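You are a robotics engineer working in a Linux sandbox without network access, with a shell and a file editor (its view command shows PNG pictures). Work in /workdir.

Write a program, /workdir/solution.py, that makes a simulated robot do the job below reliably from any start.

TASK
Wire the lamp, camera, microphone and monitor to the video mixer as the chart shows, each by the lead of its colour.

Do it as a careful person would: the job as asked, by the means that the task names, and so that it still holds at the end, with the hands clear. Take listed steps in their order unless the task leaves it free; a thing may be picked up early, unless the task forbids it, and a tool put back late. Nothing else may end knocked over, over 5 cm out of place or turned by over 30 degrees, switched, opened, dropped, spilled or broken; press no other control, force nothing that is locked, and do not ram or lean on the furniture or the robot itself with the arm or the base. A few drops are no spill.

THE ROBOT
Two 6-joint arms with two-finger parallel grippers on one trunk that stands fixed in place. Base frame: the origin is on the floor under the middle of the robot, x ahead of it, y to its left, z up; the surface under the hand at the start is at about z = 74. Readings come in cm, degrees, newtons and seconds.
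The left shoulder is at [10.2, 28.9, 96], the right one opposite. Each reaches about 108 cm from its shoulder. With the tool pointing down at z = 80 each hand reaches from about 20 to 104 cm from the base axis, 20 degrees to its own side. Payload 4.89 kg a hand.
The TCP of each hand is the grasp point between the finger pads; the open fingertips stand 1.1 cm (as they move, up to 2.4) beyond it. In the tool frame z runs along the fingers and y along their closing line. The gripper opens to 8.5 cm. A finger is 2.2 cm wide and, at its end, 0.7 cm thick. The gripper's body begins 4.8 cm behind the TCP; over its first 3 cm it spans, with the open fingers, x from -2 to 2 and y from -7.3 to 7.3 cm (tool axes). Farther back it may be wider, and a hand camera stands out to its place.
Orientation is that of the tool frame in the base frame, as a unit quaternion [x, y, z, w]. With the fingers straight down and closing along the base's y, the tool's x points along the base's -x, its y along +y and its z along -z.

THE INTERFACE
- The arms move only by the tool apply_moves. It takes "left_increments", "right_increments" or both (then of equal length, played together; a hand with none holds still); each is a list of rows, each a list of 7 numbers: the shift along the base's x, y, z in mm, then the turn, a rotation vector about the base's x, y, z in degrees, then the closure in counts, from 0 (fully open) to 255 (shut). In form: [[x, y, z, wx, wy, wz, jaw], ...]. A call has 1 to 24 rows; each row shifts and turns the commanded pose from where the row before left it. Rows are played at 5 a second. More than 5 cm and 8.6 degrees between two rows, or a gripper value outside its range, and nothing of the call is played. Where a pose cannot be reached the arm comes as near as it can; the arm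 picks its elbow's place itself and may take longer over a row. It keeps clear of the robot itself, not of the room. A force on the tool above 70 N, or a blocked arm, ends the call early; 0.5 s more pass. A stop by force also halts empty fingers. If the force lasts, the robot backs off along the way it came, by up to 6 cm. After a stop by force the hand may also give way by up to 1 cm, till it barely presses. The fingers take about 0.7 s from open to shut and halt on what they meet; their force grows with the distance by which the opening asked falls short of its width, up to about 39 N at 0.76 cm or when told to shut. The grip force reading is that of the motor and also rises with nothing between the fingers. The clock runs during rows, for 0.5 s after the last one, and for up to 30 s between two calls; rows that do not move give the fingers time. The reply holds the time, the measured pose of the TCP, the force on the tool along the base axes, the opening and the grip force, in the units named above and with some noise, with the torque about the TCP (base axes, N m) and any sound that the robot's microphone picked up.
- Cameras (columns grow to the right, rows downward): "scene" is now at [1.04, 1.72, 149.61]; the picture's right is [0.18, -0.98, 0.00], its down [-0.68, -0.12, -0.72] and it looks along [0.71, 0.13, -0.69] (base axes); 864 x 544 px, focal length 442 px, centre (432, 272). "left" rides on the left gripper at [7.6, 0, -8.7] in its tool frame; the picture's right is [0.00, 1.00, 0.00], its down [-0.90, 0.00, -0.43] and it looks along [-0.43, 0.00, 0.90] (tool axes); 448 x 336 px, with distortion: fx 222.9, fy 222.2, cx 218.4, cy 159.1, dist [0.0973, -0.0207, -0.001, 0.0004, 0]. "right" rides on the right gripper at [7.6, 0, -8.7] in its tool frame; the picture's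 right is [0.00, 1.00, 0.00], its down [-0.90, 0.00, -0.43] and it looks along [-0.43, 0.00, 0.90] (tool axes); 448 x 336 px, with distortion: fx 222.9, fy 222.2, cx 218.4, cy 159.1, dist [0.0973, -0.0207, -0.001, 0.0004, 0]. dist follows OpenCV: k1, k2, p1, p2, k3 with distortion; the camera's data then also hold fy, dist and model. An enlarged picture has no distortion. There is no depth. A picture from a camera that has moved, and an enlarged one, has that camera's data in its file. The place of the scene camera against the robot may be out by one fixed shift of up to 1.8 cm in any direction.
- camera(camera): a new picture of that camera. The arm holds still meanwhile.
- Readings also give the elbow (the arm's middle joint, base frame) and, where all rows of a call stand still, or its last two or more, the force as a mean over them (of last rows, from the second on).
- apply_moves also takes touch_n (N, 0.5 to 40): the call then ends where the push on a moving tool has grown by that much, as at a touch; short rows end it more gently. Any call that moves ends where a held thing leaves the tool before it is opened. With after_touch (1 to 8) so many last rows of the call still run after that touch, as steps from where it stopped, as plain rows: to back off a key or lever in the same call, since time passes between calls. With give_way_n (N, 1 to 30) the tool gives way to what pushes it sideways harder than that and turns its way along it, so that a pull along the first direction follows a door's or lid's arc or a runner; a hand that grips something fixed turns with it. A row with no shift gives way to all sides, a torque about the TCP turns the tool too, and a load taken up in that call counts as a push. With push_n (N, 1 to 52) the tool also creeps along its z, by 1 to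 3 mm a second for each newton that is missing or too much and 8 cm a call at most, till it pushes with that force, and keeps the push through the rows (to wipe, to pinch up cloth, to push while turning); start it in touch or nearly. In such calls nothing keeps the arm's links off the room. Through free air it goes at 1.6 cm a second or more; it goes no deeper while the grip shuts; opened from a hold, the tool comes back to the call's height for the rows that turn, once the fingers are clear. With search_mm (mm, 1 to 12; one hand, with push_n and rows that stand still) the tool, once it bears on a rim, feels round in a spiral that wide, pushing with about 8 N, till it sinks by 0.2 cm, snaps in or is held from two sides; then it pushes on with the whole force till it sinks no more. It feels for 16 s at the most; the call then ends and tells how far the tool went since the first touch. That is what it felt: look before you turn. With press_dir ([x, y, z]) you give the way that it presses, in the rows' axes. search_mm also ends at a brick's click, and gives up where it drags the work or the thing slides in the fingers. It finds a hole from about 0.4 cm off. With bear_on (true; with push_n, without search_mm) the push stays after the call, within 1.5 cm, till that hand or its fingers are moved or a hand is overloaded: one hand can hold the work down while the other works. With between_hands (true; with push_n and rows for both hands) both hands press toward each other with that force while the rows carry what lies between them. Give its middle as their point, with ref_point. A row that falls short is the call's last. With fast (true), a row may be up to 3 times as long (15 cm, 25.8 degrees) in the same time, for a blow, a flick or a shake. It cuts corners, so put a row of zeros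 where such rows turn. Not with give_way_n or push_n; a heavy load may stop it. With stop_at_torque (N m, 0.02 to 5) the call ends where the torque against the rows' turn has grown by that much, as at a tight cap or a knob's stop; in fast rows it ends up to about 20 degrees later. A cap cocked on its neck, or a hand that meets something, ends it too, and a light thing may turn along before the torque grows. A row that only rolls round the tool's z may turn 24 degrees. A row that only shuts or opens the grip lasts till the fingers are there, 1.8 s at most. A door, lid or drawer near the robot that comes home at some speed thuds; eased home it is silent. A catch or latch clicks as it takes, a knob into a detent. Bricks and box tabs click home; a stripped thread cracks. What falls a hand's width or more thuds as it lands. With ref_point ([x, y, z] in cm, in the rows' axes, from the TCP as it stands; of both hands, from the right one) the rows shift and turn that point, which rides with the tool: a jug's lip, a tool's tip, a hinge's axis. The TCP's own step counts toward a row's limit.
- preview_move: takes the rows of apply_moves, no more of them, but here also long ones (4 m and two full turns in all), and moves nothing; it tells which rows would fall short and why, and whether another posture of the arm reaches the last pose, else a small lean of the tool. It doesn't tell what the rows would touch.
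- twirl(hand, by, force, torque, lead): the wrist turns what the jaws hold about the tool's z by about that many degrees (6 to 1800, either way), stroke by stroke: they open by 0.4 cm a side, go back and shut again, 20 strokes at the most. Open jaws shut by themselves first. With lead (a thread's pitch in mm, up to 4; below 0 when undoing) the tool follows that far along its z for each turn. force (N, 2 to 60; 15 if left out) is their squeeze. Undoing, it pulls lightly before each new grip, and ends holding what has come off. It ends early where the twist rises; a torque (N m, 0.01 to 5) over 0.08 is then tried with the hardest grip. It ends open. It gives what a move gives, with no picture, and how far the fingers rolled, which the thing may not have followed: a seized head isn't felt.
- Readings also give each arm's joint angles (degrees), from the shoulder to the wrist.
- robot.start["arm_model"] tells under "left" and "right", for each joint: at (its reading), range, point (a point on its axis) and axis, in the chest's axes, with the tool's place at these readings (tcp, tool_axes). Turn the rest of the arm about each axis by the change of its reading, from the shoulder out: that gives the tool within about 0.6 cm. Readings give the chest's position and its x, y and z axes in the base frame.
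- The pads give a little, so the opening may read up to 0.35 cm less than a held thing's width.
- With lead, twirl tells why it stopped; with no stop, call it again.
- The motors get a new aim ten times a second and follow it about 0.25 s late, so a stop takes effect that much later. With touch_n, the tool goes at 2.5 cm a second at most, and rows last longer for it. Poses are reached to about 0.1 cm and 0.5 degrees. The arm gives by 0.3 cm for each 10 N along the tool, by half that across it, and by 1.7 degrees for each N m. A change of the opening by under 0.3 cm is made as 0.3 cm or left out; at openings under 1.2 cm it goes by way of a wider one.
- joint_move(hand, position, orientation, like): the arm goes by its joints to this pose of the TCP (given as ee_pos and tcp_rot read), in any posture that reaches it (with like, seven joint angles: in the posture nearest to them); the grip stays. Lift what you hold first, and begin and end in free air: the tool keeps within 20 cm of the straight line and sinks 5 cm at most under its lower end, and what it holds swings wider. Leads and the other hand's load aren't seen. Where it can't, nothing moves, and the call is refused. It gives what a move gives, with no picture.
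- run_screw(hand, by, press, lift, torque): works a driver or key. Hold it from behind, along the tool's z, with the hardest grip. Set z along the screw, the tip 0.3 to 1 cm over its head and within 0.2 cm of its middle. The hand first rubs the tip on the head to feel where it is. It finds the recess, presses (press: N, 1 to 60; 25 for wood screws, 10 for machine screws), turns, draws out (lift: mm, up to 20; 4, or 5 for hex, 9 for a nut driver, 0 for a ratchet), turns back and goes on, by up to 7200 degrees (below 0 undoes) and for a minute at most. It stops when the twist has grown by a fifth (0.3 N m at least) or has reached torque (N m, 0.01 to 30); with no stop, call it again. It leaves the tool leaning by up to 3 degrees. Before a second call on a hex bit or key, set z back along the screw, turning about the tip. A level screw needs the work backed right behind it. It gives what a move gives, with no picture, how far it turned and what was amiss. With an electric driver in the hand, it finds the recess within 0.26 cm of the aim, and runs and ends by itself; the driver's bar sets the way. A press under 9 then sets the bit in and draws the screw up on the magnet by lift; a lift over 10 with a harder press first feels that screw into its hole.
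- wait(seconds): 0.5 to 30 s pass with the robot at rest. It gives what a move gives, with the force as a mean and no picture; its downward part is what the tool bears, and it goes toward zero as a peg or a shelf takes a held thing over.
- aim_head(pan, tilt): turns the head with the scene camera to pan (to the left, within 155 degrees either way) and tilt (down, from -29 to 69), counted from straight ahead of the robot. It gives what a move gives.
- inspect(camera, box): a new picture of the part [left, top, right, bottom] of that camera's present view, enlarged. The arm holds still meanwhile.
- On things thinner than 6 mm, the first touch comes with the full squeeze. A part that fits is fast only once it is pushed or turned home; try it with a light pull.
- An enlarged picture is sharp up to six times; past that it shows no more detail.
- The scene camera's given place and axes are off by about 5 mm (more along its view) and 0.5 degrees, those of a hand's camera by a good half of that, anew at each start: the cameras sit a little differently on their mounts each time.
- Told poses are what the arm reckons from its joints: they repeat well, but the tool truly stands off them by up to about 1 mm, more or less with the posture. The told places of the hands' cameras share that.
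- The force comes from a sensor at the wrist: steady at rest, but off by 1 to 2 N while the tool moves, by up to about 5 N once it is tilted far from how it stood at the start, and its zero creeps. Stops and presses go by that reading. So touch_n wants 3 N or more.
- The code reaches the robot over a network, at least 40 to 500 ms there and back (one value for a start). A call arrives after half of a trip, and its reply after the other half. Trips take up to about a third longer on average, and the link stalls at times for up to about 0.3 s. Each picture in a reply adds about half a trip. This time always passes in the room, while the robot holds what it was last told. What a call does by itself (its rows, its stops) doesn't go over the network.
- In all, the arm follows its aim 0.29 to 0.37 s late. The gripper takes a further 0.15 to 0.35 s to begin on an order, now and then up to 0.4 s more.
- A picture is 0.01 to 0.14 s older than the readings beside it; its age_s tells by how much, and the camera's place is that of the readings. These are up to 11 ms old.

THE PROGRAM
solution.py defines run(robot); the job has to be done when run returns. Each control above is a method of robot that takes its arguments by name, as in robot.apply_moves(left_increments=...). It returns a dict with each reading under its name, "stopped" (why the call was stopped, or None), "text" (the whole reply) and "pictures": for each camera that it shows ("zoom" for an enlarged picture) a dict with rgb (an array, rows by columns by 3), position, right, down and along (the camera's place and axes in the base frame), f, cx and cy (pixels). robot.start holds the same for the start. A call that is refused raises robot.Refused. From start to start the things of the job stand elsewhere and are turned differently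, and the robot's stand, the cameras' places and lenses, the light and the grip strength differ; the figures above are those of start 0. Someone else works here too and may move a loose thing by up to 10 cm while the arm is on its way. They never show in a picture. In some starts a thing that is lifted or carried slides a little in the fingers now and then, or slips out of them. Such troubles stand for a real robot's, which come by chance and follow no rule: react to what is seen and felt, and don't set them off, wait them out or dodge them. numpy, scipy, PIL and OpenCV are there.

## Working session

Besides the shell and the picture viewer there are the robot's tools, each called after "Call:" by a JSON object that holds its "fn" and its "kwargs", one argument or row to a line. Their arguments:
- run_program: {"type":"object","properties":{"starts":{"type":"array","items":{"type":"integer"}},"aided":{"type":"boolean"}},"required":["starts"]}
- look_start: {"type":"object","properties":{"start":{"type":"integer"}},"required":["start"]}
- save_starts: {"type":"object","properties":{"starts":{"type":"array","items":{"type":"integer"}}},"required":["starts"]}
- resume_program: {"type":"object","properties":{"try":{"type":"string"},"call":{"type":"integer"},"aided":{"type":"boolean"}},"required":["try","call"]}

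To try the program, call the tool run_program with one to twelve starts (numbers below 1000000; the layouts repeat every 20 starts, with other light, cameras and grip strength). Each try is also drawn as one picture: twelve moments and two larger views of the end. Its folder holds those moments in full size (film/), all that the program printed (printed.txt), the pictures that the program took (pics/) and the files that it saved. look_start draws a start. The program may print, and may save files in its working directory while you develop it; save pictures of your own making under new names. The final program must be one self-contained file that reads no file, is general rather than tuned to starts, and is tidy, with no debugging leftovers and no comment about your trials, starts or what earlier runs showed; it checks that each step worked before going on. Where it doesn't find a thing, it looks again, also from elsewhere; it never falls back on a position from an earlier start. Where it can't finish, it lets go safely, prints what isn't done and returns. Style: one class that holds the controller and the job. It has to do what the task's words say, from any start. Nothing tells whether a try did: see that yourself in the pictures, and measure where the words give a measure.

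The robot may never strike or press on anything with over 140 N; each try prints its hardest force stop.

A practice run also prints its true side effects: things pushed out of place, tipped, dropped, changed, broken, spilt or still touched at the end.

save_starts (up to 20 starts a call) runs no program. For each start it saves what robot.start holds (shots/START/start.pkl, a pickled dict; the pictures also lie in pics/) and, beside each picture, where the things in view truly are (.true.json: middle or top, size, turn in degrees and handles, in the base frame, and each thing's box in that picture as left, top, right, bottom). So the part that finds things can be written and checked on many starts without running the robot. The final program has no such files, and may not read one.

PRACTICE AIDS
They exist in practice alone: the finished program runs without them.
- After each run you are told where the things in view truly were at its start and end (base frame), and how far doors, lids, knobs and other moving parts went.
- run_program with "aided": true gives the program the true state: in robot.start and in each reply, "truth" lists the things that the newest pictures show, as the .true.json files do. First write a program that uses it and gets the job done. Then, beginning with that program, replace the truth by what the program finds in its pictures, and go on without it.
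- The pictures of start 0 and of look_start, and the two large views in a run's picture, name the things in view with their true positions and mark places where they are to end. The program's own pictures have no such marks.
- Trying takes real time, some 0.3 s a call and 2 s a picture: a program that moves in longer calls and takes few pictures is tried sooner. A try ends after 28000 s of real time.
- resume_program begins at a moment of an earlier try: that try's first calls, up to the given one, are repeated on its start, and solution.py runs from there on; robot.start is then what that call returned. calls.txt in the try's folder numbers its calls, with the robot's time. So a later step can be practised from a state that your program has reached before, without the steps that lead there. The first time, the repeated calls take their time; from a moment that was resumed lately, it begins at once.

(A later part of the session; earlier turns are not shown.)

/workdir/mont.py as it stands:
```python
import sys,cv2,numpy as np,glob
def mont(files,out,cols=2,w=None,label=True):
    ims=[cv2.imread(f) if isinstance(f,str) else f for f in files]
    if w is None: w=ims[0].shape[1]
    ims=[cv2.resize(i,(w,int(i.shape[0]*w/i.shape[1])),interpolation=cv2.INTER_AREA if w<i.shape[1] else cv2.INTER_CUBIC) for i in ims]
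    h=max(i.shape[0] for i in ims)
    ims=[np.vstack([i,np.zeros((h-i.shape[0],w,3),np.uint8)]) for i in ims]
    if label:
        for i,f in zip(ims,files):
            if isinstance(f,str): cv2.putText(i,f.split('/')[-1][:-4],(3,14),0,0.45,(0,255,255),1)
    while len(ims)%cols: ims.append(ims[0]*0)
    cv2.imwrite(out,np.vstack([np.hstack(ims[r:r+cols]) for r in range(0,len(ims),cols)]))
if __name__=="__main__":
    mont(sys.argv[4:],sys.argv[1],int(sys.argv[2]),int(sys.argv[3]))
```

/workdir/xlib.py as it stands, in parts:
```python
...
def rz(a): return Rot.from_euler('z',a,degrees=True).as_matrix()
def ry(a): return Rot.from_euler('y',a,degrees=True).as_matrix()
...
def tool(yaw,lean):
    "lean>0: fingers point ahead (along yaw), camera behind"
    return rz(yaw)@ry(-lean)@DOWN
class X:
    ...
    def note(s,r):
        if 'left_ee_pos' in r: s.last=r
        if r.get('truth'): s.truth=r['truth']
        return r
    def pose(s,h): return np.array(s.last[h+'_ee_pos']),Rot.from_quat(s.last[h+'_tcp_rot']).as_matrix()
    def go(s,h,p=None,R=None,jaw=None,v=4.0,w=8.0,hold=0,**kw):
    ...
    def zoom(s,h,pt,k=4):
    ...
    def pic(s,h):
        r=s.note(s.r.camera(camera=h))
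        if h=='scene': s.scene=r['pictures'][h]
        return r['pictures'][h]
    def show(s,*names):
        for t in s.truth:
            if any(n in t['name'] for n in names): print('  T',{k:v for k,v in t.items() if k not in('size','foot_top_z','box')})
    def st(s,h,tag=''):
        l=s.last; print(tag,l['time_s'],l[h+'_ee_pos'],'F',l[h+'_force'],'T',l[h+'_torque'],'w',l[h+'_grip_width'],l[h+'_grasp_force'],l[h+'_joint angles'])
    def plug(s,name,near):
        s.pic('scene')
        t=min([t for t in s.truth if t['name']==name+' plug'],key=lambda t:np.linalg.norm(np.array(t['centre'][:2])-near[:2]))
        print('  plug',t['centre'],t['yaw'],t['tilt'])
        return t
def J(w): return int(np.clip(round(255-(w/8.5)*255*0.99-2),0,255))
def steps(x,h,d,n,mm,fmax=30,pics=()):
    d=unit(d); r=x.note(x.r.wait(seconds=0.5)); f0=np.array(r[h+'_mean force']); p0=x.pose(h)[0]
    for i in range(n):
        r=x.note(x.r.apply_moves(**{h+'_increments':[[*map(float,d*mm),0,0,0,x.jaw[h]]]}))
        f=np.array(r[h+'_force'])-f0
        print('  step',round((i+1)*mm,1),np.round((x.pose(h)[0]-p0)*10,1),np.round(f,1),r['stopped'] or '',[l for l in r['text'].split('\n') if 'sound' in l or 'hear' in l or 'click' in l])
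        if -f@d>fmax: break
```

View /workdir/my/a.png

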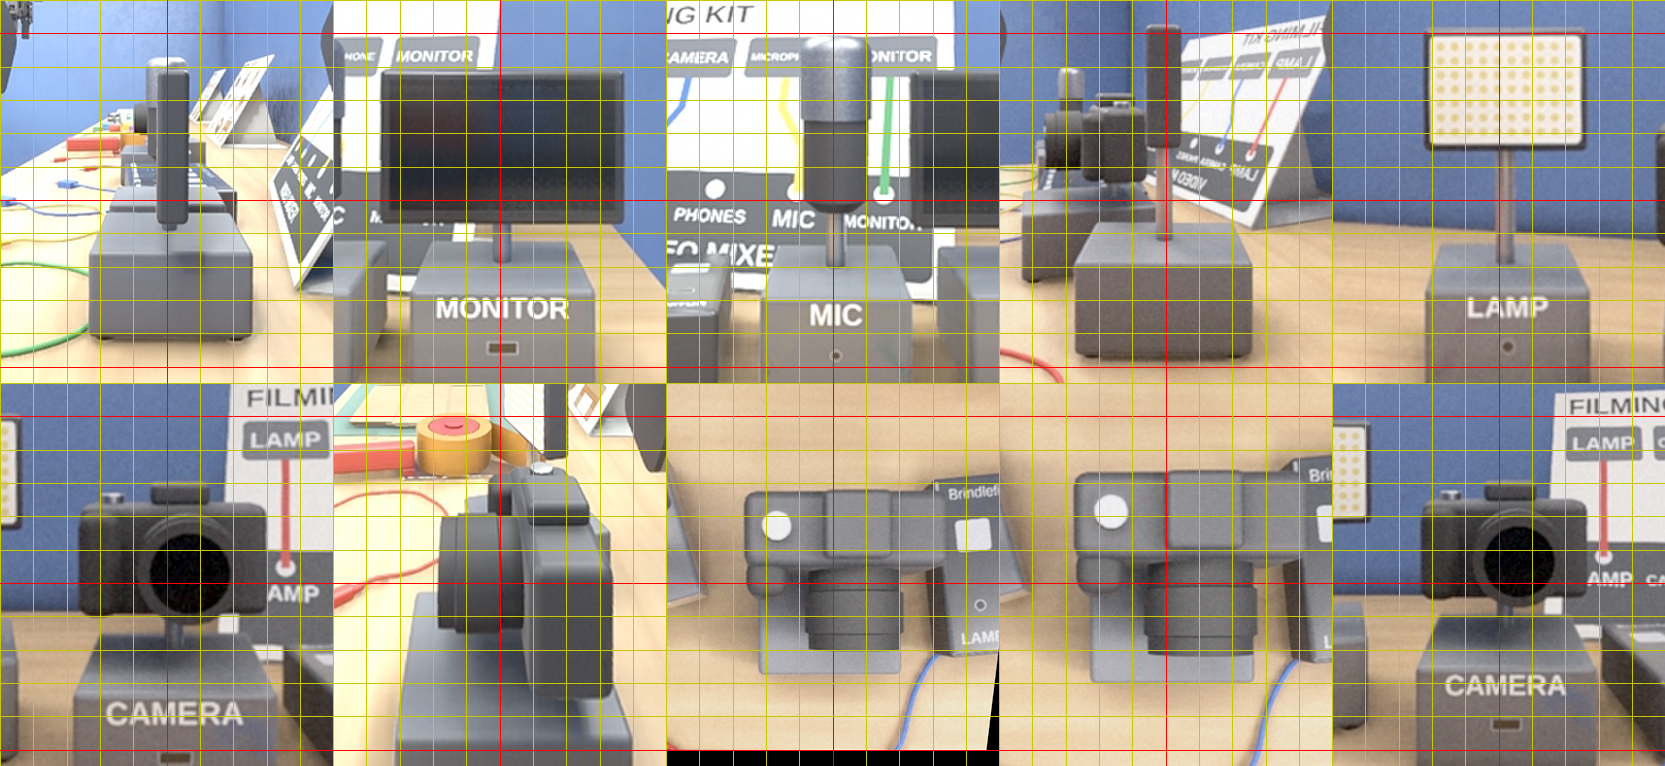

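```bash
cd /workdir; cat > e2.py <<'E'
def stage(x,h,col,near,to,tip):
    t=x.plug(col,near); c=np.array(t['centre']); y0=t['yaw']+90; R=tool(y0,0)
    x.go(h,c+[0,0,6],R,jaw=J(3.5)); x.go(h,c+[0,0,2.0],R); x.go(h,jaw=255); x.go(h,c+[0,0,3.5])
    y1=(tip+360)%360-180
    x.go(h,[*to,78],tool((y0+y1)/2,0)); x.go(h,[*to,78],tool(y1,0)); x.go(h,[*to,76.7]); x.go(h,jaw=J(3.5)); x.go(h,[to[0]-3,to[1],88]); x.pic(h)
    t=min([t for t in x.truth if t['name']==col+' plug'],key=lambda t:np.linalg.norm(np.array(t['centre'][:2])-to)); print('staged',t['centre'],t['yaw']-90,t['tilt'])
    return np.array(t['centre']),t['yaw']-90
def dev(x,h,col,near,to,tip,s,syaw,offs,L):
    c,yaw=stage(x,h,col,near,to,tip); a=22
    R=tool(yaw,a); d=rz(yaw)[:,0]; g=c-d*(L-2.2); p=g-R[:,2]*1.75+[0,0,0.45]
    x.go(h,p+[0,0,4],R); x.go(h,p,R,hold=2); x.go(h,jaw=255); p,R=x.pose(h); tipt=R.T@(c+d*L-p); tipt[1]=0
    x.go(h,p+[0,0,3]); R=tool(syaw,a); F=rz(syaw); s=np.array(s)
    for o in offs:
        q=s+F@[-0.2,o[0],o[1]]-R@tipt
        x.go(h,q-F[:,0],R); x.go(h,q,R,hold=2); x.go(h,q,R,hold=2); print('OFF',o,np.round(F.T@(x.pose(h)[0]+x.pose(h)[1]@tipt-s),2)); x.zoom(h,s,5)
        steps(x,h,F[:,0],o[2],2.0,fmax=o[3]); x.zoom(h,s,5)
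        if o is not offs[-1]: x.go(h,q-F[:,0])
    x.go(h,x.pose(h)[0]-F[:,0]*0.3); x.go(h,jaw=J(3.2)); x.go(h,x.pose(h)[0]-R[:,2]*8); x.go(h,[45,55 if h=='left' else -55,105],tool(0,0)); x.pic('scene'); x.zoom('scene',s-[6,0,0],4); x.show('lamp','mic','camera')
def mix(x,h,col,near,to,tip,s,syaw,offs,L):
    c,yaw=stage(x,h,col,near,to,tip); a=35
    y1=(yaw+360)%360-180
    R=tool(y1,-a); d=rz(yaw)[:,0]; g=c-d*(L-2.2); p=g-R[:,2]*1.75+[0,0,0.55]
    x.go(h,p+[0,0,4],R); x.go(h,p,R,hold=2); x.go(h,jaw=255); x.st(h,'grip'); p,R=x.pose(h); tipt=R.T@(c+d*L-p); tipt[1]=0; x.zoom(h,c,4)
    x.go(h,p+[0,0,8],tool(y1,0)); R=tool(syaw,90-a); F=rz(syaw); s=np.array(s)
    for o in offs:
        q=s+F@[o[1],o[0],0.2]-R@tipt
        x.go(h,q+[0,0,1.5],R); x.go(h,q,R,hold=2); x.go(h,q,R,hold=2); print('OFF',o,np.round(F.T@(x.pose(h)[0]+x.pose(h)[1]@tipt-s),2)); x.zoom(h,s+[0,0,1],4)
        steps(x,h,[0,0,-1],o[2],2.0,fmax=o[3]); x.zoom(h,s+[0,0,1],4)
        if o is not offs[-1]: x.go(h,q+[0,0,1])
    x.go(h,x.pose(h)[0]+[0,0,0.3]); x.go(h,jaw=J(3.2)); x.go(h,x.pose(h)[0]-R[:,2]*8); x.go(h,[45,55 if h=='left' else -55,105],tool(0,0)); x.pic('scene'); x.zoom('scene',s-[6,0,0],4)
def tilt(x,h,c,yaw,pt,piv,lean,pen,deg=6):
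    F=rz(yaw); c=np.array(c); R=tool(yaw,lean); tipt=np.array([-0.9,0,2.3])
    pt=np.array(pt); piv=np.array(piv)
    q=lambda t,e:c+F@(piv+ry(t)@(pt-piv)+[e,0,0])-R@tipt
    x.go(h,q(0,-1.5)+[0,0,5],R,jaw=J(1.6)); x.go(h,q(0,-1.5)); x.go(h,q(0,0.8),touch_n=3,v=0.25); x.st(h,'touch'); print(np.round(x.pose(h)[0]-q(0,0),2))
    rows=[[*map(float,F[:,0]*pen*10),0,0,0,x.jaw[h]]]+[[*map(float,10*(q(deg*(i+1)/5,0)-q(deg*i/5,0))),0,0,0,x.jaw[h]] for i in range(5)]
    x.note(x.r.apply_moves(**{h+'_increments':rows})); x.st(h,'tilted'); x.zoom(h,c+F@[-6,0,2],2)
    return [[-v for v in r[:6]]+[r[6]] for r in rows[::-1]]
def run(robot):
    x=X(robot); n=int(os.getcwd().split('start')[-1])
    x.go('left',[45,60,105]); x.go('right',[45,-55,105])
    M=lambda b: np.array([82.6,5.4,78.8])+rz(5)@[-2.6,b,0]
    if n==30: dev(x,'right','yellow',[62,-11],[65,-14],-100,[76,-12,77],0,[(0,0,12,22)],2.7)
    if n==50: dev(x,'left','red',[58,46],[62,47],110,np.array([83.9,38.7,77])-rz(16)[:,0]*5.5,16,[(0,0,10,22)],2.5)
    if n==70: dev(x,'left','blue',[65,19],[64,24],100,[74.1,24,77],0,[(.25,0,4,6),(.15,0,4,6),(-.15,0,4,6),(0,.15,4,6),(0,-.15,4,6),(0,0,10,22)],2.45)
    if n==90: mix(x,'right','yellow',[56,1],[57,0],150,M(-4.08),5,[(.25,0,4,8),(0,.15,4,8),(0,0,12,22)],2.7)
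    if n==110: mix(x,'right','green',[58,-20],[56,-16],130,M(-8.16),5,[(.15,0,4,8),(0,.15,4,8),(0,0,10,22)],2.45)
    if n==7:
        t=x.plug('yellow',[68,-15]); c=np.array(t['centre']); R=tool(t['yaw']+90,25); h='left'; p=c-R[:,2]*1.75+[0,0,.5]
        x.go(h,p+[0,0,5],R,jaw=J(3)); x.go(h,p); x.go(h,jaw=255); x.go(h,p+[0,0,0.7])
        back=tilt(x,'right',[81.5,-17,74],0,[-1.85,0,18],[4.5,0,0],20,0)
        steps(x,h,[-1,0,0],5,30,8); x.pic(h)
        x.note(robot.apply_moves(right_increments=back)); x.go('right',x.pose('right')[0]+[-3,0,0]); x.go('right',[60,-50,105],tool(0,0))
        x.go(h,[58,-15,p[2]]); x.go(h,jaw=J(3)); x.go(h,[55,-15,90]); x.go(h,[50,40,100]); x.zoom('scene',[72,-8,74],4)
        t=x.plug('yellow',[58,-15]); c=np.array(t['centre']); R=tool(t['yaw']+90,0); h='right'; p=c+[0,0,2]
        x.go(h,p+[0,0,5],R,jaw=J(3)); x.go(h,p); x.go(h,jaw=255); x.go(h,p+[0,0,0.7])
        back=tilt(x,'left',[82.5,0.5,74],0,[-6.5,2,3.8],[5.5,0,0],45,0.3)
        steps(x,h,[-1,-0.3,0.5],5,30,8); x.pic('left')
        x.note(robot.apply_moves(left_increments=back)); x.go('left',x.pose('left')[0]+[-3,0,0]); x.go('left',[60,50,105],tool(0,0))
        x.go(h,[55,-18,p[2]]); x.go(h,jaw=J(3)); x.go(h,[55,-15,90]); x.go(h,[50,-50,100]); x.zoom('scene',[72,-8,74],4)
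E
cat xlib.py e2.py > solution.py
```

```text
(no output)
```

Call:
{"fn": "run_program", "kwargs": {
  "starts": [7,30,50,70,90,110],
  "aided": true
}}

```text
start 7: the program ran to its end; ended at 76 s after 47 calls; force stops 1, the hardest at 70 N; side effects: none; picture: runs/009_start7/film.png
truly, at the start (base frame, cm): red lead middle [72.8, 25.1, 74.4]; red plug middle [67.6, 36.1, 74.6], turned -119.0 degrees; red plug middle [60.3, 24.2, 74.6], turned -120.0 degrees; blue lead middle [74.4, 22.4, 74.3]; blue plug middle [64.6, 30.3, 74.6], turned -96.0 degrees; blue plug middle [63.8, 16.3, 74.6], turned -95.0 degrees; yellow lead middle [78.5, -7.9, 74.3]; yellow plug middle [68.3, -15.2, 74.6], turned -89.0 degrees; yellow plug middle [67.9, -1.2, 74.6], turned -89.0 degrees; green lead middle [64.9, -31.4, 74.3]; green plug middle [54.9, -38.7, 74.6], turned -88.0 degrees; green plug middle [54.5, -24.7, 74.6], turned -88.0 degrees; video lamp middle [83.4, 32.6, 84.2], turned -75.0 degrees; field monitor middle [81.5, -29.0, 83.0], turned -90.0 degrees; video camera middle [86.1, 18.5, 82.0], turned -93.0 degrees; red tape gun middle [72.4, 55.4, 76.9], turned 10.0 degrees
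truly, at the end (base frame, cm): red lead middle [72.8, 25.1, 74.4]; red plug middle [67.6, 36.1, 74.6], turned -119.0 degrees; red plug middle [60.3, 24.2, 74.6], turned -120.0 degrees; blue lead middle [74.4, 22.4, 74.3]; blue plug middle [64.6, 30.3, 74.6], turned -96.0 degrees; blue plug middle [63.8, 16.3, 74.6], turned -95.0 degrees; yellow lead middle [70.6, -7.5, 74.3]; yellow plug middle [56.0, -18.1, 74.6], turned -71.0 degrees; yellow plug middle [67.0, -0.3, 74.6], turned -91.0 degrees; green lead middle [64.9, -31.4, 74.3]; green plug middle [54.9, -38.7, 74.6], turned -88.0 degrees; green plug middle [54.5, -24.7, 74.6], turned -88.0 degrees; red tape gun middle [72.4, 55.4, 76.9], turned 10.0 degrees; video lamp middle [83.4, 32.6, 84.2], turned -75.0 degrees; brown carton right wall middle [69.5, 76.5, 74.6], turned to 2.0 degrees (shut 90.0, open 0.0); field monitor middle [81.5, -29.0, 83.0], turned -90.0 degrees
truly, parts that move: brown carton right bottom flap turns from 90 (shut) to 0 (open) degrees: -0 at the start, -0 to -0 on the way, -0 at the end; brown carton back bottom flap turns from 90 (shut) to 0 (open) degrees: 0 at the start, 0 to 0 on the way, 0 at the end; brown carton right wall turns from 90 (shut) to 0 (open) degrees: 2 at the start, 2 to 2 on the way, 2 at the end
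  plug [68.3, -15.2, 74.6] -89.0 90
off left [ 0.14  0.18 -0.04] 0.41 [38.0, 52.6, 0.0, 70.7, 142.8, 105.5, 36.5]
STOP stopped in row 8 (right hand): the force on the tool changed by as much as was asked; the commanded pose now lies on the row's line, as far along as the tool got
off right [-0.98 -0.03 -0.01] 0.11 [10.2, 32.8, 0.0, 85.3, 137.7, 93.5, 9.8]
touch 22.9 [77.84, -17.03, 93.84] F [-0.3, 0.1, -1.5] T [0.01, 0.22, 0.01] w 1.64 0.2 [10.2, 32.8, 0.0, 85.3, 137.7, 93.5, 9.8]
[-0.18 -0.03 -0.01]
tilted 24.9 [79.71, -16.97, 94.48] F [-2.7, 0.6, -0.9] T [0.07, 0.19, 0.07] w 1.64 0.6 [9.9, 34.6, 0.0, 81.3, 135.5, 93.3, 9.4]
  step 30 [-29.8   0.   -0.3] [0.4 0.5 0.1]  []
  step 60 [-58.9   1.3  -0.3] [ 3.4  1.1 -0.1]  []
  step 90 [-89.6  -0.5   0. ] [ 0.  -0.1  0.6]  []
  step 120 [-1.168e+02  1.300e+00 -1.000e-01] [ 8.2  3.1 -0.7]  []
off left [-0.15 -0.17  0.09] 0.35 [43.1, 49.9, 0.0, 85.1, 153.1, 107.1, 41.6]
  plug [58.2, -15.5, 74.7] -168.0 86
off right [0.09 0.01 0.52] 0.38 [13.6, 32.0, 0.0, 109.8, 142.4, 89.9, 91.7]
off left [-0.11 -0.21  1.12] 1.7 [26.6, 50.8, 0.0, 96.9, 191.1, 108.2, 19.3]
STOP stopped in row 3 (left hand): the force on the tool changed by as much as was asked; the commanded pose now lies on the row's line, as far along as the tool got
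off left [-2.49 -0.27  1.04] 0.49 [26.6, 51.0, 0.0, 97.2, 192.1, 107.9, 19.0]
touch 57.2 [72.05, 2.23, 79.83] F [-1.8, 0.7, 2.9] T [0.02, 0.14, 0.02] w 1.72 0.1 [26.6, 51.0, 0.0, 97.2, 192.1, 107.9, 19.0]
[-1.69 -0.27  1.04]
tilted 59.2 [72.92, 2.19, 81.0] F [0.4, -0.3, 0.6] T [0.02, 0.18, 0.01] w 1.68 0.0 [26.3, 50.1, 0.0, 96.0, 189.7, 107.8, 18.9]
  step 30 [-23.3  -6.   13.2] [12.9  5.6 -5. ]  []
off left [ 0.1   0.11 -0.45] 0.63 [27.9, 49.3, 0.0, 101.4, 194.1, 108.9, 20.1]
STOP stopped in row 1 (right hand): the force on the tool passed its limit at 70 N (the readings are from after the stop); the commanded pose is now the measured one
off right [0.44 0.66 0.58] 0.77 [12.2, 28.6, 0.0, 116.5, 146.8, 89.5, 89.9]
off right [-0.14 -0.14 -0.07] 0.57 [14.7, 15.9, 0.0, 110.1, 127.7, 89.6, 92.6]

start 30: the program ran to its end; ended at 44 s after 41 calls; force stops 0; side effects: none; picture: runs/009_start30/film.png
truly, at the start (base frame, cm): red lead middle [70.4, 47.1, 74.3]; red plug middle [58.1, 46.4, 74.6], turned -52.0 degrees; red plug middle [66.6, 35.4, 74.6], turned -52.0 degrees; blue lead middle [70.8, 8.4, 74.3]; blue plug middle [65.3, 19.5, 74.6], turned -119.0 degrees; blue plug middle [58.5, 7.2, 74.6], turned -119.0 degrees; yellow lead middle [68.8, -0.3, 74.4]; yellow plug middle [62.6, -11.3, 74.6], turned -63.0 degrees; yellow plug middle [56.3, 1.2, 74.6], turned -63.0 degrees; green lead middle [70.6, -22.3, 74.3]; green plug middle [64.2, -32.8, 74.6], turned -66.0 degrees; green plug middle [58.5, -20.0, 74.6], turned -66.0 degrees; field monitor middle [81.5, -24.0, 83.0], turned -90.0 degrees; desk microphone middle [81.5, -12.0, 84.0], turned -90.0 degrees; video camera middle [80.1, 24.0, 82.0], turned -90.0 degrees;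 video lamp middle [83.9, 38.7, 84.2], turned -74.0 degrees
truly, at the end (base frame, cm): red lead middle [70.4, 47.1, 74.3]; red plug middle [58.1, 46.4, 74.6], turned -52.0 degrees; red plug middle [66.6, 35.4, 74.6], turned -52.0 degrees; blue lead middle [70.8, 8.4, 74.3]; blue plug middle [65.3, 19.5, 74.6], turned -119.0 degrees; blue plug middle [58.5, 7.2, 74.6], turned -119.0 degrees; yellow lead middle [69.0, -0.2, 74.4]; yellow plug middle [65.1, -14.0, 74.6], turned -40.0 degrees; yellow plug middle [56.3, 1.2, 74.6], turned -64.0 degrees; green lead middle [70.6, -22.3, 74.3]; green plug middle [64.2, -32.8, 74.6], turned -66.0 degrees; green plug middle [58.5, -20.0, 74.6], turned -66.0 degrees; desk microphone middle [81.5, -12.0, 84.0], turned -90.0 degrees; field monitor middle [81.5, -24.0, 83.0], turned -90.0 degrees; video mixer middle [82.6, 5.4, 76.4], turned -85.0 degrees; brown carton right bottom flap middle [61.5, 81.5, 74.6], turned to -0.0 degrees (shut 90.0, open 0.0)
truly, parts that move: brown carton right bottom flap turns from 90 (shut) to 0 (open) degrees: -0 at the start, -0 to -0 on the way, -0 at the end; brown carton back bottom flap turns from 90 (shut) to 0 (open) degrees: 0 at the start, 0 to 0 on the way, 0 at the end; brown carton right wall turns from 90 (shut) to 0 (open) degrees: 2 at the start, 2 to 2 on the way, 2 at the end
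  plug [62.6, -11.3, 74.6] -63.0 90
staged [65.1, -14.0, 74.6] -130.0 90
off right [-1.03 -0.2   1.83] 37.15 [16.1, 41.9, 0.0, 77.3, 100.7, 95.1, -175.4]
off right [-1.06 -0.1   5.72] 37.26 [16.2, 42.0, 0.0, 77.2, 100.8, 95.1, -175.2]
off right [-7.46 -1.16  0.61] 166.02 [16.4, 40.1, 0.0, 75.7, 97.2, 95.6, -175.4]
off right [-8.37 -1.05  0.59] 166.02 [16.5, 40.3, 0.0, 75.4, 97.1, 95.6, -175.3]
off right [-8.39 -0.96  0.59] 165.57 [16.8, 40.4, 0.0, 75.2, 97.0, 96.1, -175.3]
OFF (0, 0, 12, 22) [-12.88  -2.45   0.5 ]
  step 2.0 [ 2.  -0.7  0.3] [-0.6  0.1  0.1]  []
  step 4.0 [ 4.2 -0.5  0.1] [-0.3  0.1 -0.1]  []
  step 6.0 [ 5.3 -0.3  0. ] [-0.3  0.   0. ]  []
  step 8.0 [ 8.3 -0.6 -0.2] [ 0.1 -0.2 -0.1]  []
  step 10.0 [10.1 -0.2 -0.1] [-0.2 -0.1  0.4]  []
  step 12.0 [11.7  0.1 -0.3] [-0.2 -0.2  0. ]  []
  step 14.0 [14.  -0.4 -0.1] [-0.3  0.   0.1]  []
  step 16.0 [15.8 -0.3 -0.1] [-0.3 -0.1  0.2]  []
  step 18.0 [17.6  0.  -0.3] [-0.4 -0.1 -0.2]  []
  step 20.0 [19.7  0.5 -0.3] [-0.4 -0.5  0.1]  []
  step 22.0 [21.9 -0.1 -0.5] [-0.5  0.  -0.2]  []
  step 24.0 [23.9  0.2 -0.5] [-0.3  0.  -0.2]  []
off right [ 18.9   41.98 -12.12] 167.02 [17.0, 35.3, 0.0, 72.2, 89.0, 96.1, -175.2]
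  T {'name': 'desk microphone', 'centre': [81.5, -12.0, 84.0], 'yaw': -90.0, 'tilt': 0}

start 50: the program ran to its end; ended at 51 s after 39 calls; force stops 0; side effects: none; picture: runs/009_start50/film.png
truly, at the start (base frame, cm): red lead middle [70.4, 47.1, 74.3]; red plug middle [58.1, 46.4, 74.6], turned -52.0 degrees; red plug middle [66.6, 35.4, 74.6], turned -52.0 degrees; blue lead middle [70.8, 8.4, 74.3]; blue plug middle [65.3, 19.5, 74.6], turned -119.0 degrees; blue plug middle [58.5, 7.2, 74.6], turned -119.0 degrees; yellow lead middle [68.8, -0.3, 74.4]; yellow plug middle [62.6, -11.3, 74.6], turned -63.0 degrees; yellow plug middle [56.3, 1.2, 74.6], turned -63.0 degrees; green lead middle [70.6, -22.3, 74.3]; green plug middle [64.2, -32.8, 74.6], turned -66.0 degrees; green plug middle [58.5, -20.0, 74.6], turned -66.0 degrees; field monitor middle [81.5, -24.0, 83.0], turned -90.0 degrees; video camera middle [80.1, 24.0, 82.0], turned -90.0 degrees; desk microphone middle [81.5, -12.0, 84.0], turned -90.0 degrees; video lamp middle [83.9, 38.7, 84.2], turned -74.0 degrees
truly, at the end (base frame, cm): red lead middle [72.6, 45.9, 74.3]; red plug middle [60.8, 47.1, 74.6], turned -92.0 degrees; red plug middle [66.6, 35.3, 74.6], turned -55.0 degrees; blue lead middle [70.8, 8.4, 74.3]; blue plug middle [65.3, 19.5, 74.6], turned -119.0 degrees; blue plug middle [58.5, 7.2, 74.6], turned -119.0 degrees; yellow lead middle [68.8, -0.3, 74.4]; yellow plug middle [62.6, -11.3, 74.6], turned -63.0 degrees; yellow plug middle [56.3, 1.2, 74.6], turned -63.0 degrees; green lead middle [70.6, -22.3, 74.3]; green plug middle [64.2, -32.8, 74.6], turned -66.0 degrees; green plug middle [58.5, -20.0, 74.6], turned -66.0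 degrees; red tape gun middle [72.4, 60.4, 76.9], turned 10.0 degrees; brown carton right bottom flap middle [61.5, 81.5, 74.6], turned to -0.0 degrees (shut 90.0, open 0.0)
truly, parts that move: brown carton right bottom flap turns from 90 (shut) to 0 (open) degrees: -0 at the start, -0 to -0 on the way, -0 at the end; brown carton back bottom flap turns from 90 (shut) to 0 (open) degrees: 0 at the start, 0 to 0 on the way, 0 at the end; brown carton right wall turns from 90 (shut) to 0 (open) degrees: 2 at the start, 2 to 2 on the way, 2 at the end
  plug [58.1, 46.4, 74.6] -52.0 90
staged [60.8, 47.1, 74.6] -182.0 90
off left [-0.39 -0.34  1.4 ] 23.37 [-17.4, 30.7, 0.0, 97.8, 110.0, 93.2, -175.4]
off left [-0.37 -0.38  5.32] 23.31 [-17.4, 31.0, 0.0, 97.4, 109.6, 93.2, -175.3]
OFF (0, 0, 10, 22) [-0.19 -0.02  0.04]
  step 2.0 [ 1.5  1.3 -0.1] [-0.   0.5  0. ]  []
  step 4.0 [ 3.9  1.2 -0.1] [-0.1  0.7  0.1]  []
  step 6.0 [5.5 2.6 0.2] [-0.   0.5 -0.3]  []
  step 8.0 [7.7 2.7 0.1] [ 0.3  1.3 -0.6]  []
  step 10.0 [9.6 3.9 0.2] [ 0.3  1.  -0.8]  []
  step 12.0 [11.5  4.2 -0.2] [-0.   0.9 -0.3]  []
  step 14.0 [13.   4.4  0.1] [ 0.3  1.  -0.2]  []
  step 16.0 [14.9  5.7  0.3] [ 0.1  0.9 -0.4]  []
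  step 18.0 [16.9  5.8  0.1] [ 0.2  0.7 -0.3]  []
  step 20.0 [19.2  6.3  0.5] [-0.   0.5  0. ]  []

start 70: the program ran to its end; ended at 116 s after 94 calls; force stops 0; side effects: none; picture: runs/009_start70/film.png
truly, at the start (base frame, cm): red lead middle [70.4, 47.1, 74.3]; red plug middle [58.1, 46.4, 74.6], turned -52.0 degrees; red plug middle [66.6, 35.4, 74.6], turned -52.0 degrees; blue lead middle [70.8, 8.4, 74.3]; blue plug middle [65.3, 19.5, 74.6], turned -119.0 degrees; blue plug middle [58.5, 7.2, 74.6], turned -119.0 degrees; yellow lead middle [68.8, -0.3, 74.4]; yellow plug middle [62.6, -11.3, 74.6], turned -63.0 degrees; yellow plug middle [56.3, 1.2, 74.6], turned -63.0 degrees; green lead middle [70.6, -22.3, 74.3]; green plug middle [64.2, -32.8, 74.6], turned -66.0 degrees; green plug middle [58.5, -20.0, 74.6], turned -66.0 degrees; field monitor middle [81.5, -24.0, 83.0], turned -90.0 degrees; desk microphone middle [81.5, -12.0, 84.0], turned -90.0 degrees; video camera middle [80.1, 24.0, 82.0], turned -90.0 degrees
truly, at the end (base frame, cm): red lead middle [70.4, 47.1, 74.3]; red plug middle [58.1, 46.4, 74.6], turned -52.0 degrees; red plug middle [66.6, 35.4, 74.6], turned -52.0 degrees; blue lead middle [69.6, 9.9, 74.3]; blue plug middle [64.1, 23.8, 74.6], turned -140.0 degrees; blue plug middle [58.5, 7.2, 74.6], turned -118.0 degrees; yellow lead middle [68.7, -0.3, 74.4]; yellow plug middle [62.6, -11.3, 74.6], turned -63.0 degrees; yellow plug middle [56.3, 1.2, 74.6], turned -63.0 degrees; green lead middle [70.6, -22.3, 74.3]; green plug middle [64.2, -32.8, 74.6], turned -66.0 degrees; green plug middle [58.5, -20.0, 74.6], turned -66.0 degrees; video camera middle [80.1, 24.0, 82.0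], turned -90.0 degrees; video lamp middle [83.9, 38.7, 84.2], turned -74.0 degrees; video mixer middle [82.6, 5.4, 76.4], turned -85.0 degrees; desk microphone middle [81.5, -12.0, 84.0], turned -90.0 degrees
truly, parts that move: brown carton right bottom flap turns from 90 (shut) to 0 (open) degrees: -0 at the start, -0 to -0 on the way, -0 at the end; brown carton back bottom flap turns from 90 (shut) to 0 (open) degrees: 0 at the start, 0 to 0 on the way, 0 at the end; brown carton right wall turns from 90 (shut) to 0 (open) degrees: 2 at the start, 2 to 2 on the way, 2 at the end
 0.14  0.01] 173.74 [7.5, 42.3, 0.0, 72.6, 97.5, 99.4, -175.4]
off left [-1.04  0.01 -0.01] 173.65 [7.7, 42.4, 0.0, 72.3, 97.3, 99.7, -175.2]
off left [-1.04  0.04  0.  ] 173.63 [7.7, 42.4, 0.0, 72.3, 97.3, 99.8, -175.1]
OFF (-0.15, 0, 4, 6) [-4.4   1.59  0.01]
  step 2.0 [ 2.  -0.8 -0.2] [-0.4 -0.4 -0.2]  []
  step 4.0 [ 4.2 -0.3  0.1] [-0.3 -0.4 -0.4]  []
  step 6.0 [ 6.1 -0.2 -0.1] [-0.2 -0.4 -0.1]  []
  step 8.0 [8.1 0.  0.1] [ 0.   0.1 -0.4]  []
off left [ 0.01 -0.3  -0.17] 173.06 [8.0, 42.7, 0.0, 71.9, 97.0, 100.3, -175.1]
off left [-0.99 -0.39 -0.18] 172.61 [8.1, 42.7, 0.0, 71.9, 97.1, 100.4, -175.5]
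off left [-0.98 -0.4  -0.18] 172.64 [8.3, 42.8, 0.0, 71.7, 96.8, 100.8, -175.2]
OFF (0, 0.15, 4, 6) [-4.31  1.45  0.  ]
  step 2.0 [ 1.8 -0.9  0.1] [-0.4  0.3  0.8]  []
  step 4.0 [ 3.7 -0.4  0.2] [ 0.3  0.3 -0.2]  []
  step 6.0 [5.7 0.  0.1] [-0.2  0.4  0. ]  []
  step 8.0 [ 7.2 -1.1  0.1] [-1.1  0.2  0.5]  []
off left [ 0.03 -0.09  0.34] 172.64 [8.0, 42.6, 0.0, 71.8, 96.7, 100.9, -175.4]
off left [-0.94 -0.13  0.33] 172.55 [8.2, 42.8, 0.0, 71.5, 96.4, 101.3, -175.1]
off left [-0.94 -0.14  0.33] 172.08 [8.3, 42.8, 0.0, 71.6, 96.6, 101.5, -175.5]
OFF (0, -0.15, 4, 6) [-4.27  1.79  0.23]
  step 2.0 [ 1.7 -0.7  0.2] [ 0.5  0.2 -0.4]  []
  step 4.0 [ 3.7 -0.3  0.1] [ 0.2 -0.5  0.1]  []
  step 6.0 [ 5.5 -0.6  0. ] [-0.1 -0.5  0.2]  []
  step 8.0 [ 7.2 -0.3  0. ] [0.1 0.2 0.6]  []
off left [ 0.06 -0.06 -0.13] 172.1 [8.4, 43.0, 0.0, 71.6, 96.8, 101.9, -175.3]
off left [-1.03 -0.28 -0.14] 171.55 [8.7, 43.1, 0.0, 71.5, 96.6, 102.4, -175.3]
off left [-1.   -0.4  -0.15] 170.98 [9.0, 43.3, 0.0, 71.3, 96.5, 102.9, -175.3]
OFF (0, 0, 10, 22) [-4.3   1.76 -0.04]
  step 2.0 [1.8 0.3 0.1] [ 0.3  0.4 -0.1]  []
  step 4.0 [3.6 0.3 0.2] [-0.5 -0.2 -0.7]  []
  step 6.0 [ 6.  -0.4  0.1] [-0.2 -0.4 -1. ]  []
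  step 8.0 [8.2 0.  0.1] [-0.5 -0.  -0.7]  []
  step 10.0 [9.9 0.1 0. ] [-0.4 -0.9 -0.9]  []
  step 12.0 [11.8  0.1 -0.1] [-0.9 -0.5 -0.5]  []
  step 14.0 [13.9  0.4  0. ] [-0.9  0.1 -1. ]  []
  step 16.0 [16.1 -0.4  0.1] [-1.1 -0.1 -0.7]  []
  step 18.0 [18.  -0.1  0.1] [ 0.1 -0.3 -1. ]  []
  step 20.0 [19.9  0.  -0.3] [ 0.2  0.3 -0.3]  []
off left [ 24.49 -31.39 -12.48] 173.7 [9.2, 37.7, 0.0, 69.4, 89.0, 102.9, -175.2]
  T {'name': 'video camera', 'centre': [80.1, 24.0, 82.0], 'yaw': -90.0, 'tilt': 0}
  T {'name': 'video lamp', 'centre': [83.9, 38.7, 84.2], 'yaw': -74.0, 'tilt': 0}
  T {'name': 'desk microphone', 'centre': [81.5, -12.0, 84.0], 'yaw': -90.0, 'tilt': 0}

start 90: the program ran to its end; ended at 69 s after 63 calls; force stops 0; side effects: none; picture: runs/009_start90/film.png
truly, at the start (base frame, cm): red lead middle [70.4, 47.1, 74.3]; red plug middle [58.1, 46.4, 74.6], turned -52.0 degrees; red plug middle [66.6, 35.4, 74.6], turned -52.0 degrees; blue lead middle [70.8, 8.4, 74.3]; blue plug middle [65.3, 19.5, 74.6], turned -119.0 degrees; blue plug middle [58.5, 7.2, 74.6], turned -119.0 degrees; yellow lead middle [68.8, -0.3, 74.4]; yellow plug middle [62.6, -11.3, 74.6], turned -63.0 degrees; yellow plug middle [56.3, 1.2, 74.6], turned -63.0 degrees; green lead middle [70.6, -22.3, 74.3]; green plug middle [64.2, -32.8, 74.6], turned -66.0 degrees; green plug middle [58.5, -20.0, 74.6], turned -66.0 degrees; field monitor middle [81.5, -24.0, 83.0], turned -90.0 degrees; desk microphone middle [81.5, -12.0, 84.0], turned -90.0 degrees; video camera middle [80.1, 24.0, 82.0], turned -90.0 degrees; video lamp middle [83.9, 38.7, 84.2], turned -74.0 degrees
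truly, at the end (base frame, cm): red lead middle [70.4, 47.1, 74.3]; red plug middle [58.1, 46.4, 74.6], turned -52.0 degrees; red plug middle [66.6, 35.4, 74.6], turned -52.0 degrees; blue lead middle [74.8, 9.9, 76.3]; blue plug middle [65.3, 19.5, 74.6], turned -119.0 degrees; blue plug middle [73.6, 13.6, 75.8], turned 56.0 degrees; yellow lead middle [75.1, -1.6, 77.6]; yellow plug middle [63.3, -12.6, 74.7], turned 15.0 degrees; yellow plug middle [80.2, 1.2, 80.2], turned -85.0 degrees; green lead middle [70.6, -22.3, 74.3]; green plug middle [64.2, -32.8, 74.6], turned -66.0 degrees; green plug middle [58.5, -20.0, 74.6], turned -66.0 degrees; brown carton right bottom flap middle [61.5, 81.5, 74.6], turned to -0.0 degrees (shut 90.0, open 0.0); red tape gun middle [72.4, 60.4, 76.9], turned 10.0 degrees; brown carton back bottom flap middle [61.1, 85.0, 75.3], turned to 0.0 degrees (shut 90.0, open 0.0); brown carton right wall middle [69.5, 81.5, 74.6], turned to 2.0 degrees (shut 90.0, open 0.0)
truly, parts that move: brown carton right bottom flap turns from 90 (shut) to 0 (open) degrees: -0 at the start, -0 to -0 on the way, -0 at the end; brown carton back bottom flap turns from 90 (shut) to 0 (open) degrees: 0 at the start, 0 to 0 on the way, 0 at the end; brown carton right wall turns from 90 (shut) to 0 (open) degrees: 2 at the start, 2 to 2 on the way, 2 at the end
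  plug [56.3, 1.2, 74.6] -63.0 90
staged [56.7, -0.2, 74.6] -184.0 90
grip 24.0 [58.2, -0.29, 76.64] F [-0.4, -0.1, 0.5] T [0.08, 0.07, -0.03] w 1.21 32.7 [21.7, 53.5, 0.0, 66.3, 87.2, 75.6, 21.2]
OFF (0.25, 0, 4, 8) [-0.02  0.26  0.22]
  step 2.0 [ 0.1  0.  -0.9] [0.2 0.6 2.8]  []
  step 4.0 [-0.1 -0.1 -1. ] [-0.4 -0.3  5.9]  []
  step 6.0 [-0.2 -0.1 -1.2] [-3.2 -0.8  9.1]  []
off right [ 0.06  0.02 -0.52] 0.54 [26.7, 55.4, 0.0, 85.7, 194.1, 107.5, 12.8]
OFF (0, 0.15, 4, 8) [ 0.16 -0.05  0.24]
  step 2.0 [-0.1  0.  -1.4] [ 0.4 -0.4  1.6]  []
  step 4.0 [-0.3 -0.2 -1.5] [ 0.6 -0.3  6.4]  []
  step 6.0 [-0.4 -0.2 -1.6] [ 0.  -0.3  7.9]  []
  step 8.0 [-0.6 -0.3 -1.8] [ 0.1 -1.7 11.4]  []
off right [ 0.04  0.04 -0.74] 0.78 [26.5, 55.6, 0.0, 85.7, 194.1, 107.3, 12.7]
OFF (0, 0, 12, 22) [-0.03  0.05  0.16]
  step 2.0 [-0.1  0.  -1.1] [-0.6 -0.2  1.8]  []
  step 4.0 [-0.6  0.  -1.6] [-1.4 -0.4  3. ]  []
  step 6.0 [-1.   0.1 -4.3] [-2.2 -0.1  3.4]  []
  step 8.0 [-1.3  0.1 -5.1] [-3.4  1.1  6.7]  []
  step 10.0 [-1.3  0.2 -8. ] [-3.   0.7  4.7]  []
  step 12.0 [-1.4  0.1 -8.5] [-3.6  1.4  6.3]  []
  step 14.0 [-1.4  0.  -9.3] [-3.6  1.7  8.3]  []
  step 16.0 [ -1.5   0.  -10.2] [-3.4  0.  11.9]  []
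  step 18.0 [ -1.7  -0.1 -11. ] [-3.6  1.  14.3]  []
  step 20.0 [ -1.2   0.2 -14.6] [-3.4 -0.5 10.7]  ['heard: snap']
  step 22.0 [ -1.5  -0.1 -14.8] [-3.8  0.3 13.1]  []
  step 24.0 [ -1.6   0.1 -15. ] [-3.6 -2.1 16.2]  []
off right [ 0.01 -0.02 -0.28] 0.26 [26.6, 57.6, 0.0, 85.8, 196.9, 107.4, 12.7]
off right [ 0.15 -0.01 -0.52] 0.43 [28.8, 48.6, 0.0, 97.4, 198.7, 109.1, 14.2]

start 110: the program ran to its end; ended at 77 s after 60 calls; force stops 0; side effects: fk green lead a on the floor; fk green lead b on the floor; picture: runs/009_start110/film.png
truly, at the start (base frame, cm): red lead middle [70.4, 47.1, 74.3]; red plug middle [58.1, 46.4, 74.6], turned -52.0 degrees; red plug middle [66.6, 35.4, 74.6], turned -52.0 degrees; blue lead middle [70.8, 8.4, 74.3]; blue plug middle [65.3, 19.5, 74.6], turned -119.0 degrees; blue plug middle [58.5, 7.2, 74.6], turned -119.0 degrees; yellow lead middle [68.8, -0.3, 74.4]; yellow plug middle [62.6, -11.3, 74.6], turned -63.0 degrees; yellow plug middle [56.3, 1.2, 74.6], turned -63.0 degrees; green lead middle [70.6, -22.3, 74.3]; green plug middle [64.2, -32.8, 74.6], turned -66.0 degrees; green plug middle [58.5, -20.0, 74.6], turned -66.0 degrees; video camera middle [80.1, 24.0, 82.0], turned -90.0 degrees; video lamp middle [83.9, 38.7, 84.2], turned -74.0 degrees; desk microphone middle [81.5, -12.0, 84.0], turned -90.0 degrees; field monitor middle [81.5, -24.0, 83.0], turned -90.0 degrees
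truly, at the end (base frame, cm): red lead middle [70.4, 47.1, 74.3]; red plug middle [58.1, 46.4, 74.6], turned -52.0 degrees; red plug middle [66.6, 35.4, 74.6], turned -52.0 degrees; blue lead middle [70.8, 8.4, 74.3]; blue plug middle [65.3, 19.5, 74.6], turned -119.0 degrees; blue plug middle [58.5, 7.2, 74.6], turned -119.0 degrees; yellow lead middle [68.8, -0.3, 74.4]; yellow plug middle [62.6, -11.3, 74.6], turned -63.0 degrees; yellow plug middle [56.3, 1.2, 74.6], turned -63.0 degrees; green lead middle [41.2, -54.1, 1.1]; green plug middle [32.3, -65.4, 0.8], turned -75.0 degrees; green plug middle [49.9, -49.6, 0.7], turned -148.0 degrees; brown carton right bottom flap middle [61.5, 81.5, 74.6], turned to -0.0 degrees (shut 90.0, open 0.0); red tape gun middle [72.4, 60.4, 76.9], turned 10.0 degrees; brown carton back bottom flap middle [61.1, 85.0, 75.3], turned to 0.0 degrees (shut 90.0, open 0.0); brown carton right wall middle [69.5, 81.5, 74.6], turned to 2.0 degrees (shut 90.0, open 0.0)
truly, parts that move: brown carton back bottom flap turns from 90 (shut) to 0 (open) degrees: 0 at the start, 0 to 0 on the way, 0 at the end; brown carton right wall turns from 90 (shut) to 0 (open) degrees: 2 at the start, 2 to 2 on the way, 2 at the end; brown carton right bottom flap turns from 90 (shut) to 0 (open) degrees: -0 at the start, -0 to -0 on the way, -0 at the end
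  plug [58.5, -20.0, 74.6] -66.0 90
staged [57.3, -17.6, 74.6] -171.0 90
grip 28.2 [58.5, -17.39, 76.59] F [-1.0, 1.2, 0.9] T [-0.11, -0.15, 0.09] w 2.08 21.5 [11.2, 45.9, 0.0, 80.9, 91.9, 88.8, 2.0]
OFF (0.15, 0, 4, 8) [-0.02  0.15  0.17]
  step 2.0 [ 0.2  0.1 -0.9] [-0.2 -0.1  0.2]  []
  step 4.0 [-0.3  0.3 -2.3] [-0.8 -0.3  1.6]  []
  step 6.0 [-0.5  0.4 -2.6] [-3.6 -0.8  5.9]  []
  step 8.0 [-0.7  0.1 -3.1] [-3.4 -1.8 10. ]  []
off right [ 0.13  0.02 -0.51] 0.53 [23.2, 54.4, 0.0, 89.7, 197.6, 104.9, 11.1]
OFF (0, 0.15, 4, 8) [0.21 0.04 0.18]
  step 2.0 [-0.2  0.  -1.9] [0.4 0.3 0.9]  []
  step 4.0 [-0.4  0.  -2.1] [-0.6 -0.2  3.7]  []
  step 6.0 [-0.6 -0.1 -2.4] [-0.5 -0.7  7.2]  []
  step 8.0 [-0.7 -0.2 -2.4] [-0.4 -0.4  9.3]  []
off right [ 0.02  0.03 -0.57] 0.64 [23.0, 54.4, 0.0, 89.7, 197.7, 104.6, 10.3]
OFF (0, 0, 10, 22) [-0.06 -0.08  0.12]
  step 2.0 [ 0.   0.2 -1.3] [-0.   0.1  1.4]  []
  step 4.0 [-0.2  0.2 -1.6] [-0.4 -0.2  4.2]  []
  step 6.0 [-0.6  0.1 -2. ] [-0.8 -0.6  7.5]  []
  step 8.0 [-0.7  0.2 -2.1] [-3.4 -1.2 11.8]  []
  step 10.0 [-0.8  0.2 -2.2] [-3.4 -1.5 15.6]  []
  step 12.0 [-0.9  0.4 -2.4] [-3.5 -1.6 19.5]  []
  step 14.0 [-0.9  0.5 -2.5] [-3.2 -1.8 21.1]  []
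  step 16.0 [-0.9  0.6 -2.6] [-3.6 -2.1 24.5]  []
off right [ 0.02  0.01 -0.29] 0.16 [23.3, 55.7, 0.0, 89.8, 200.1, 105.5, 10.8]
off right [ 0.06 -0.09 -1.12] 1.52 [25.0, 46.7, 0.0, 101.6, 201.4, 106.3, 11.8]
off right [-0.08  0.1   0.15] 0.38 [-37.5, -13.3, 0.0, 115.2, 102.3, 89.8, -37.4]
```

```bash
cd /workdir; python3 mont.py my/a.png 5 380 $(ls runs/009_start7/pics/*.png | grep -v /000_ | grep -v scene | tail -5) $(ls runs/009_start90/pics/*zoom.png | sed -n '1p;6,8p') runs/009_start90/film/09*.png $(ls runs/009_start110/pics/*zoom.png | sed -n '1p;6,7p') runs/009_start110/film/1[01]*.png
```

```text
(no output)
```

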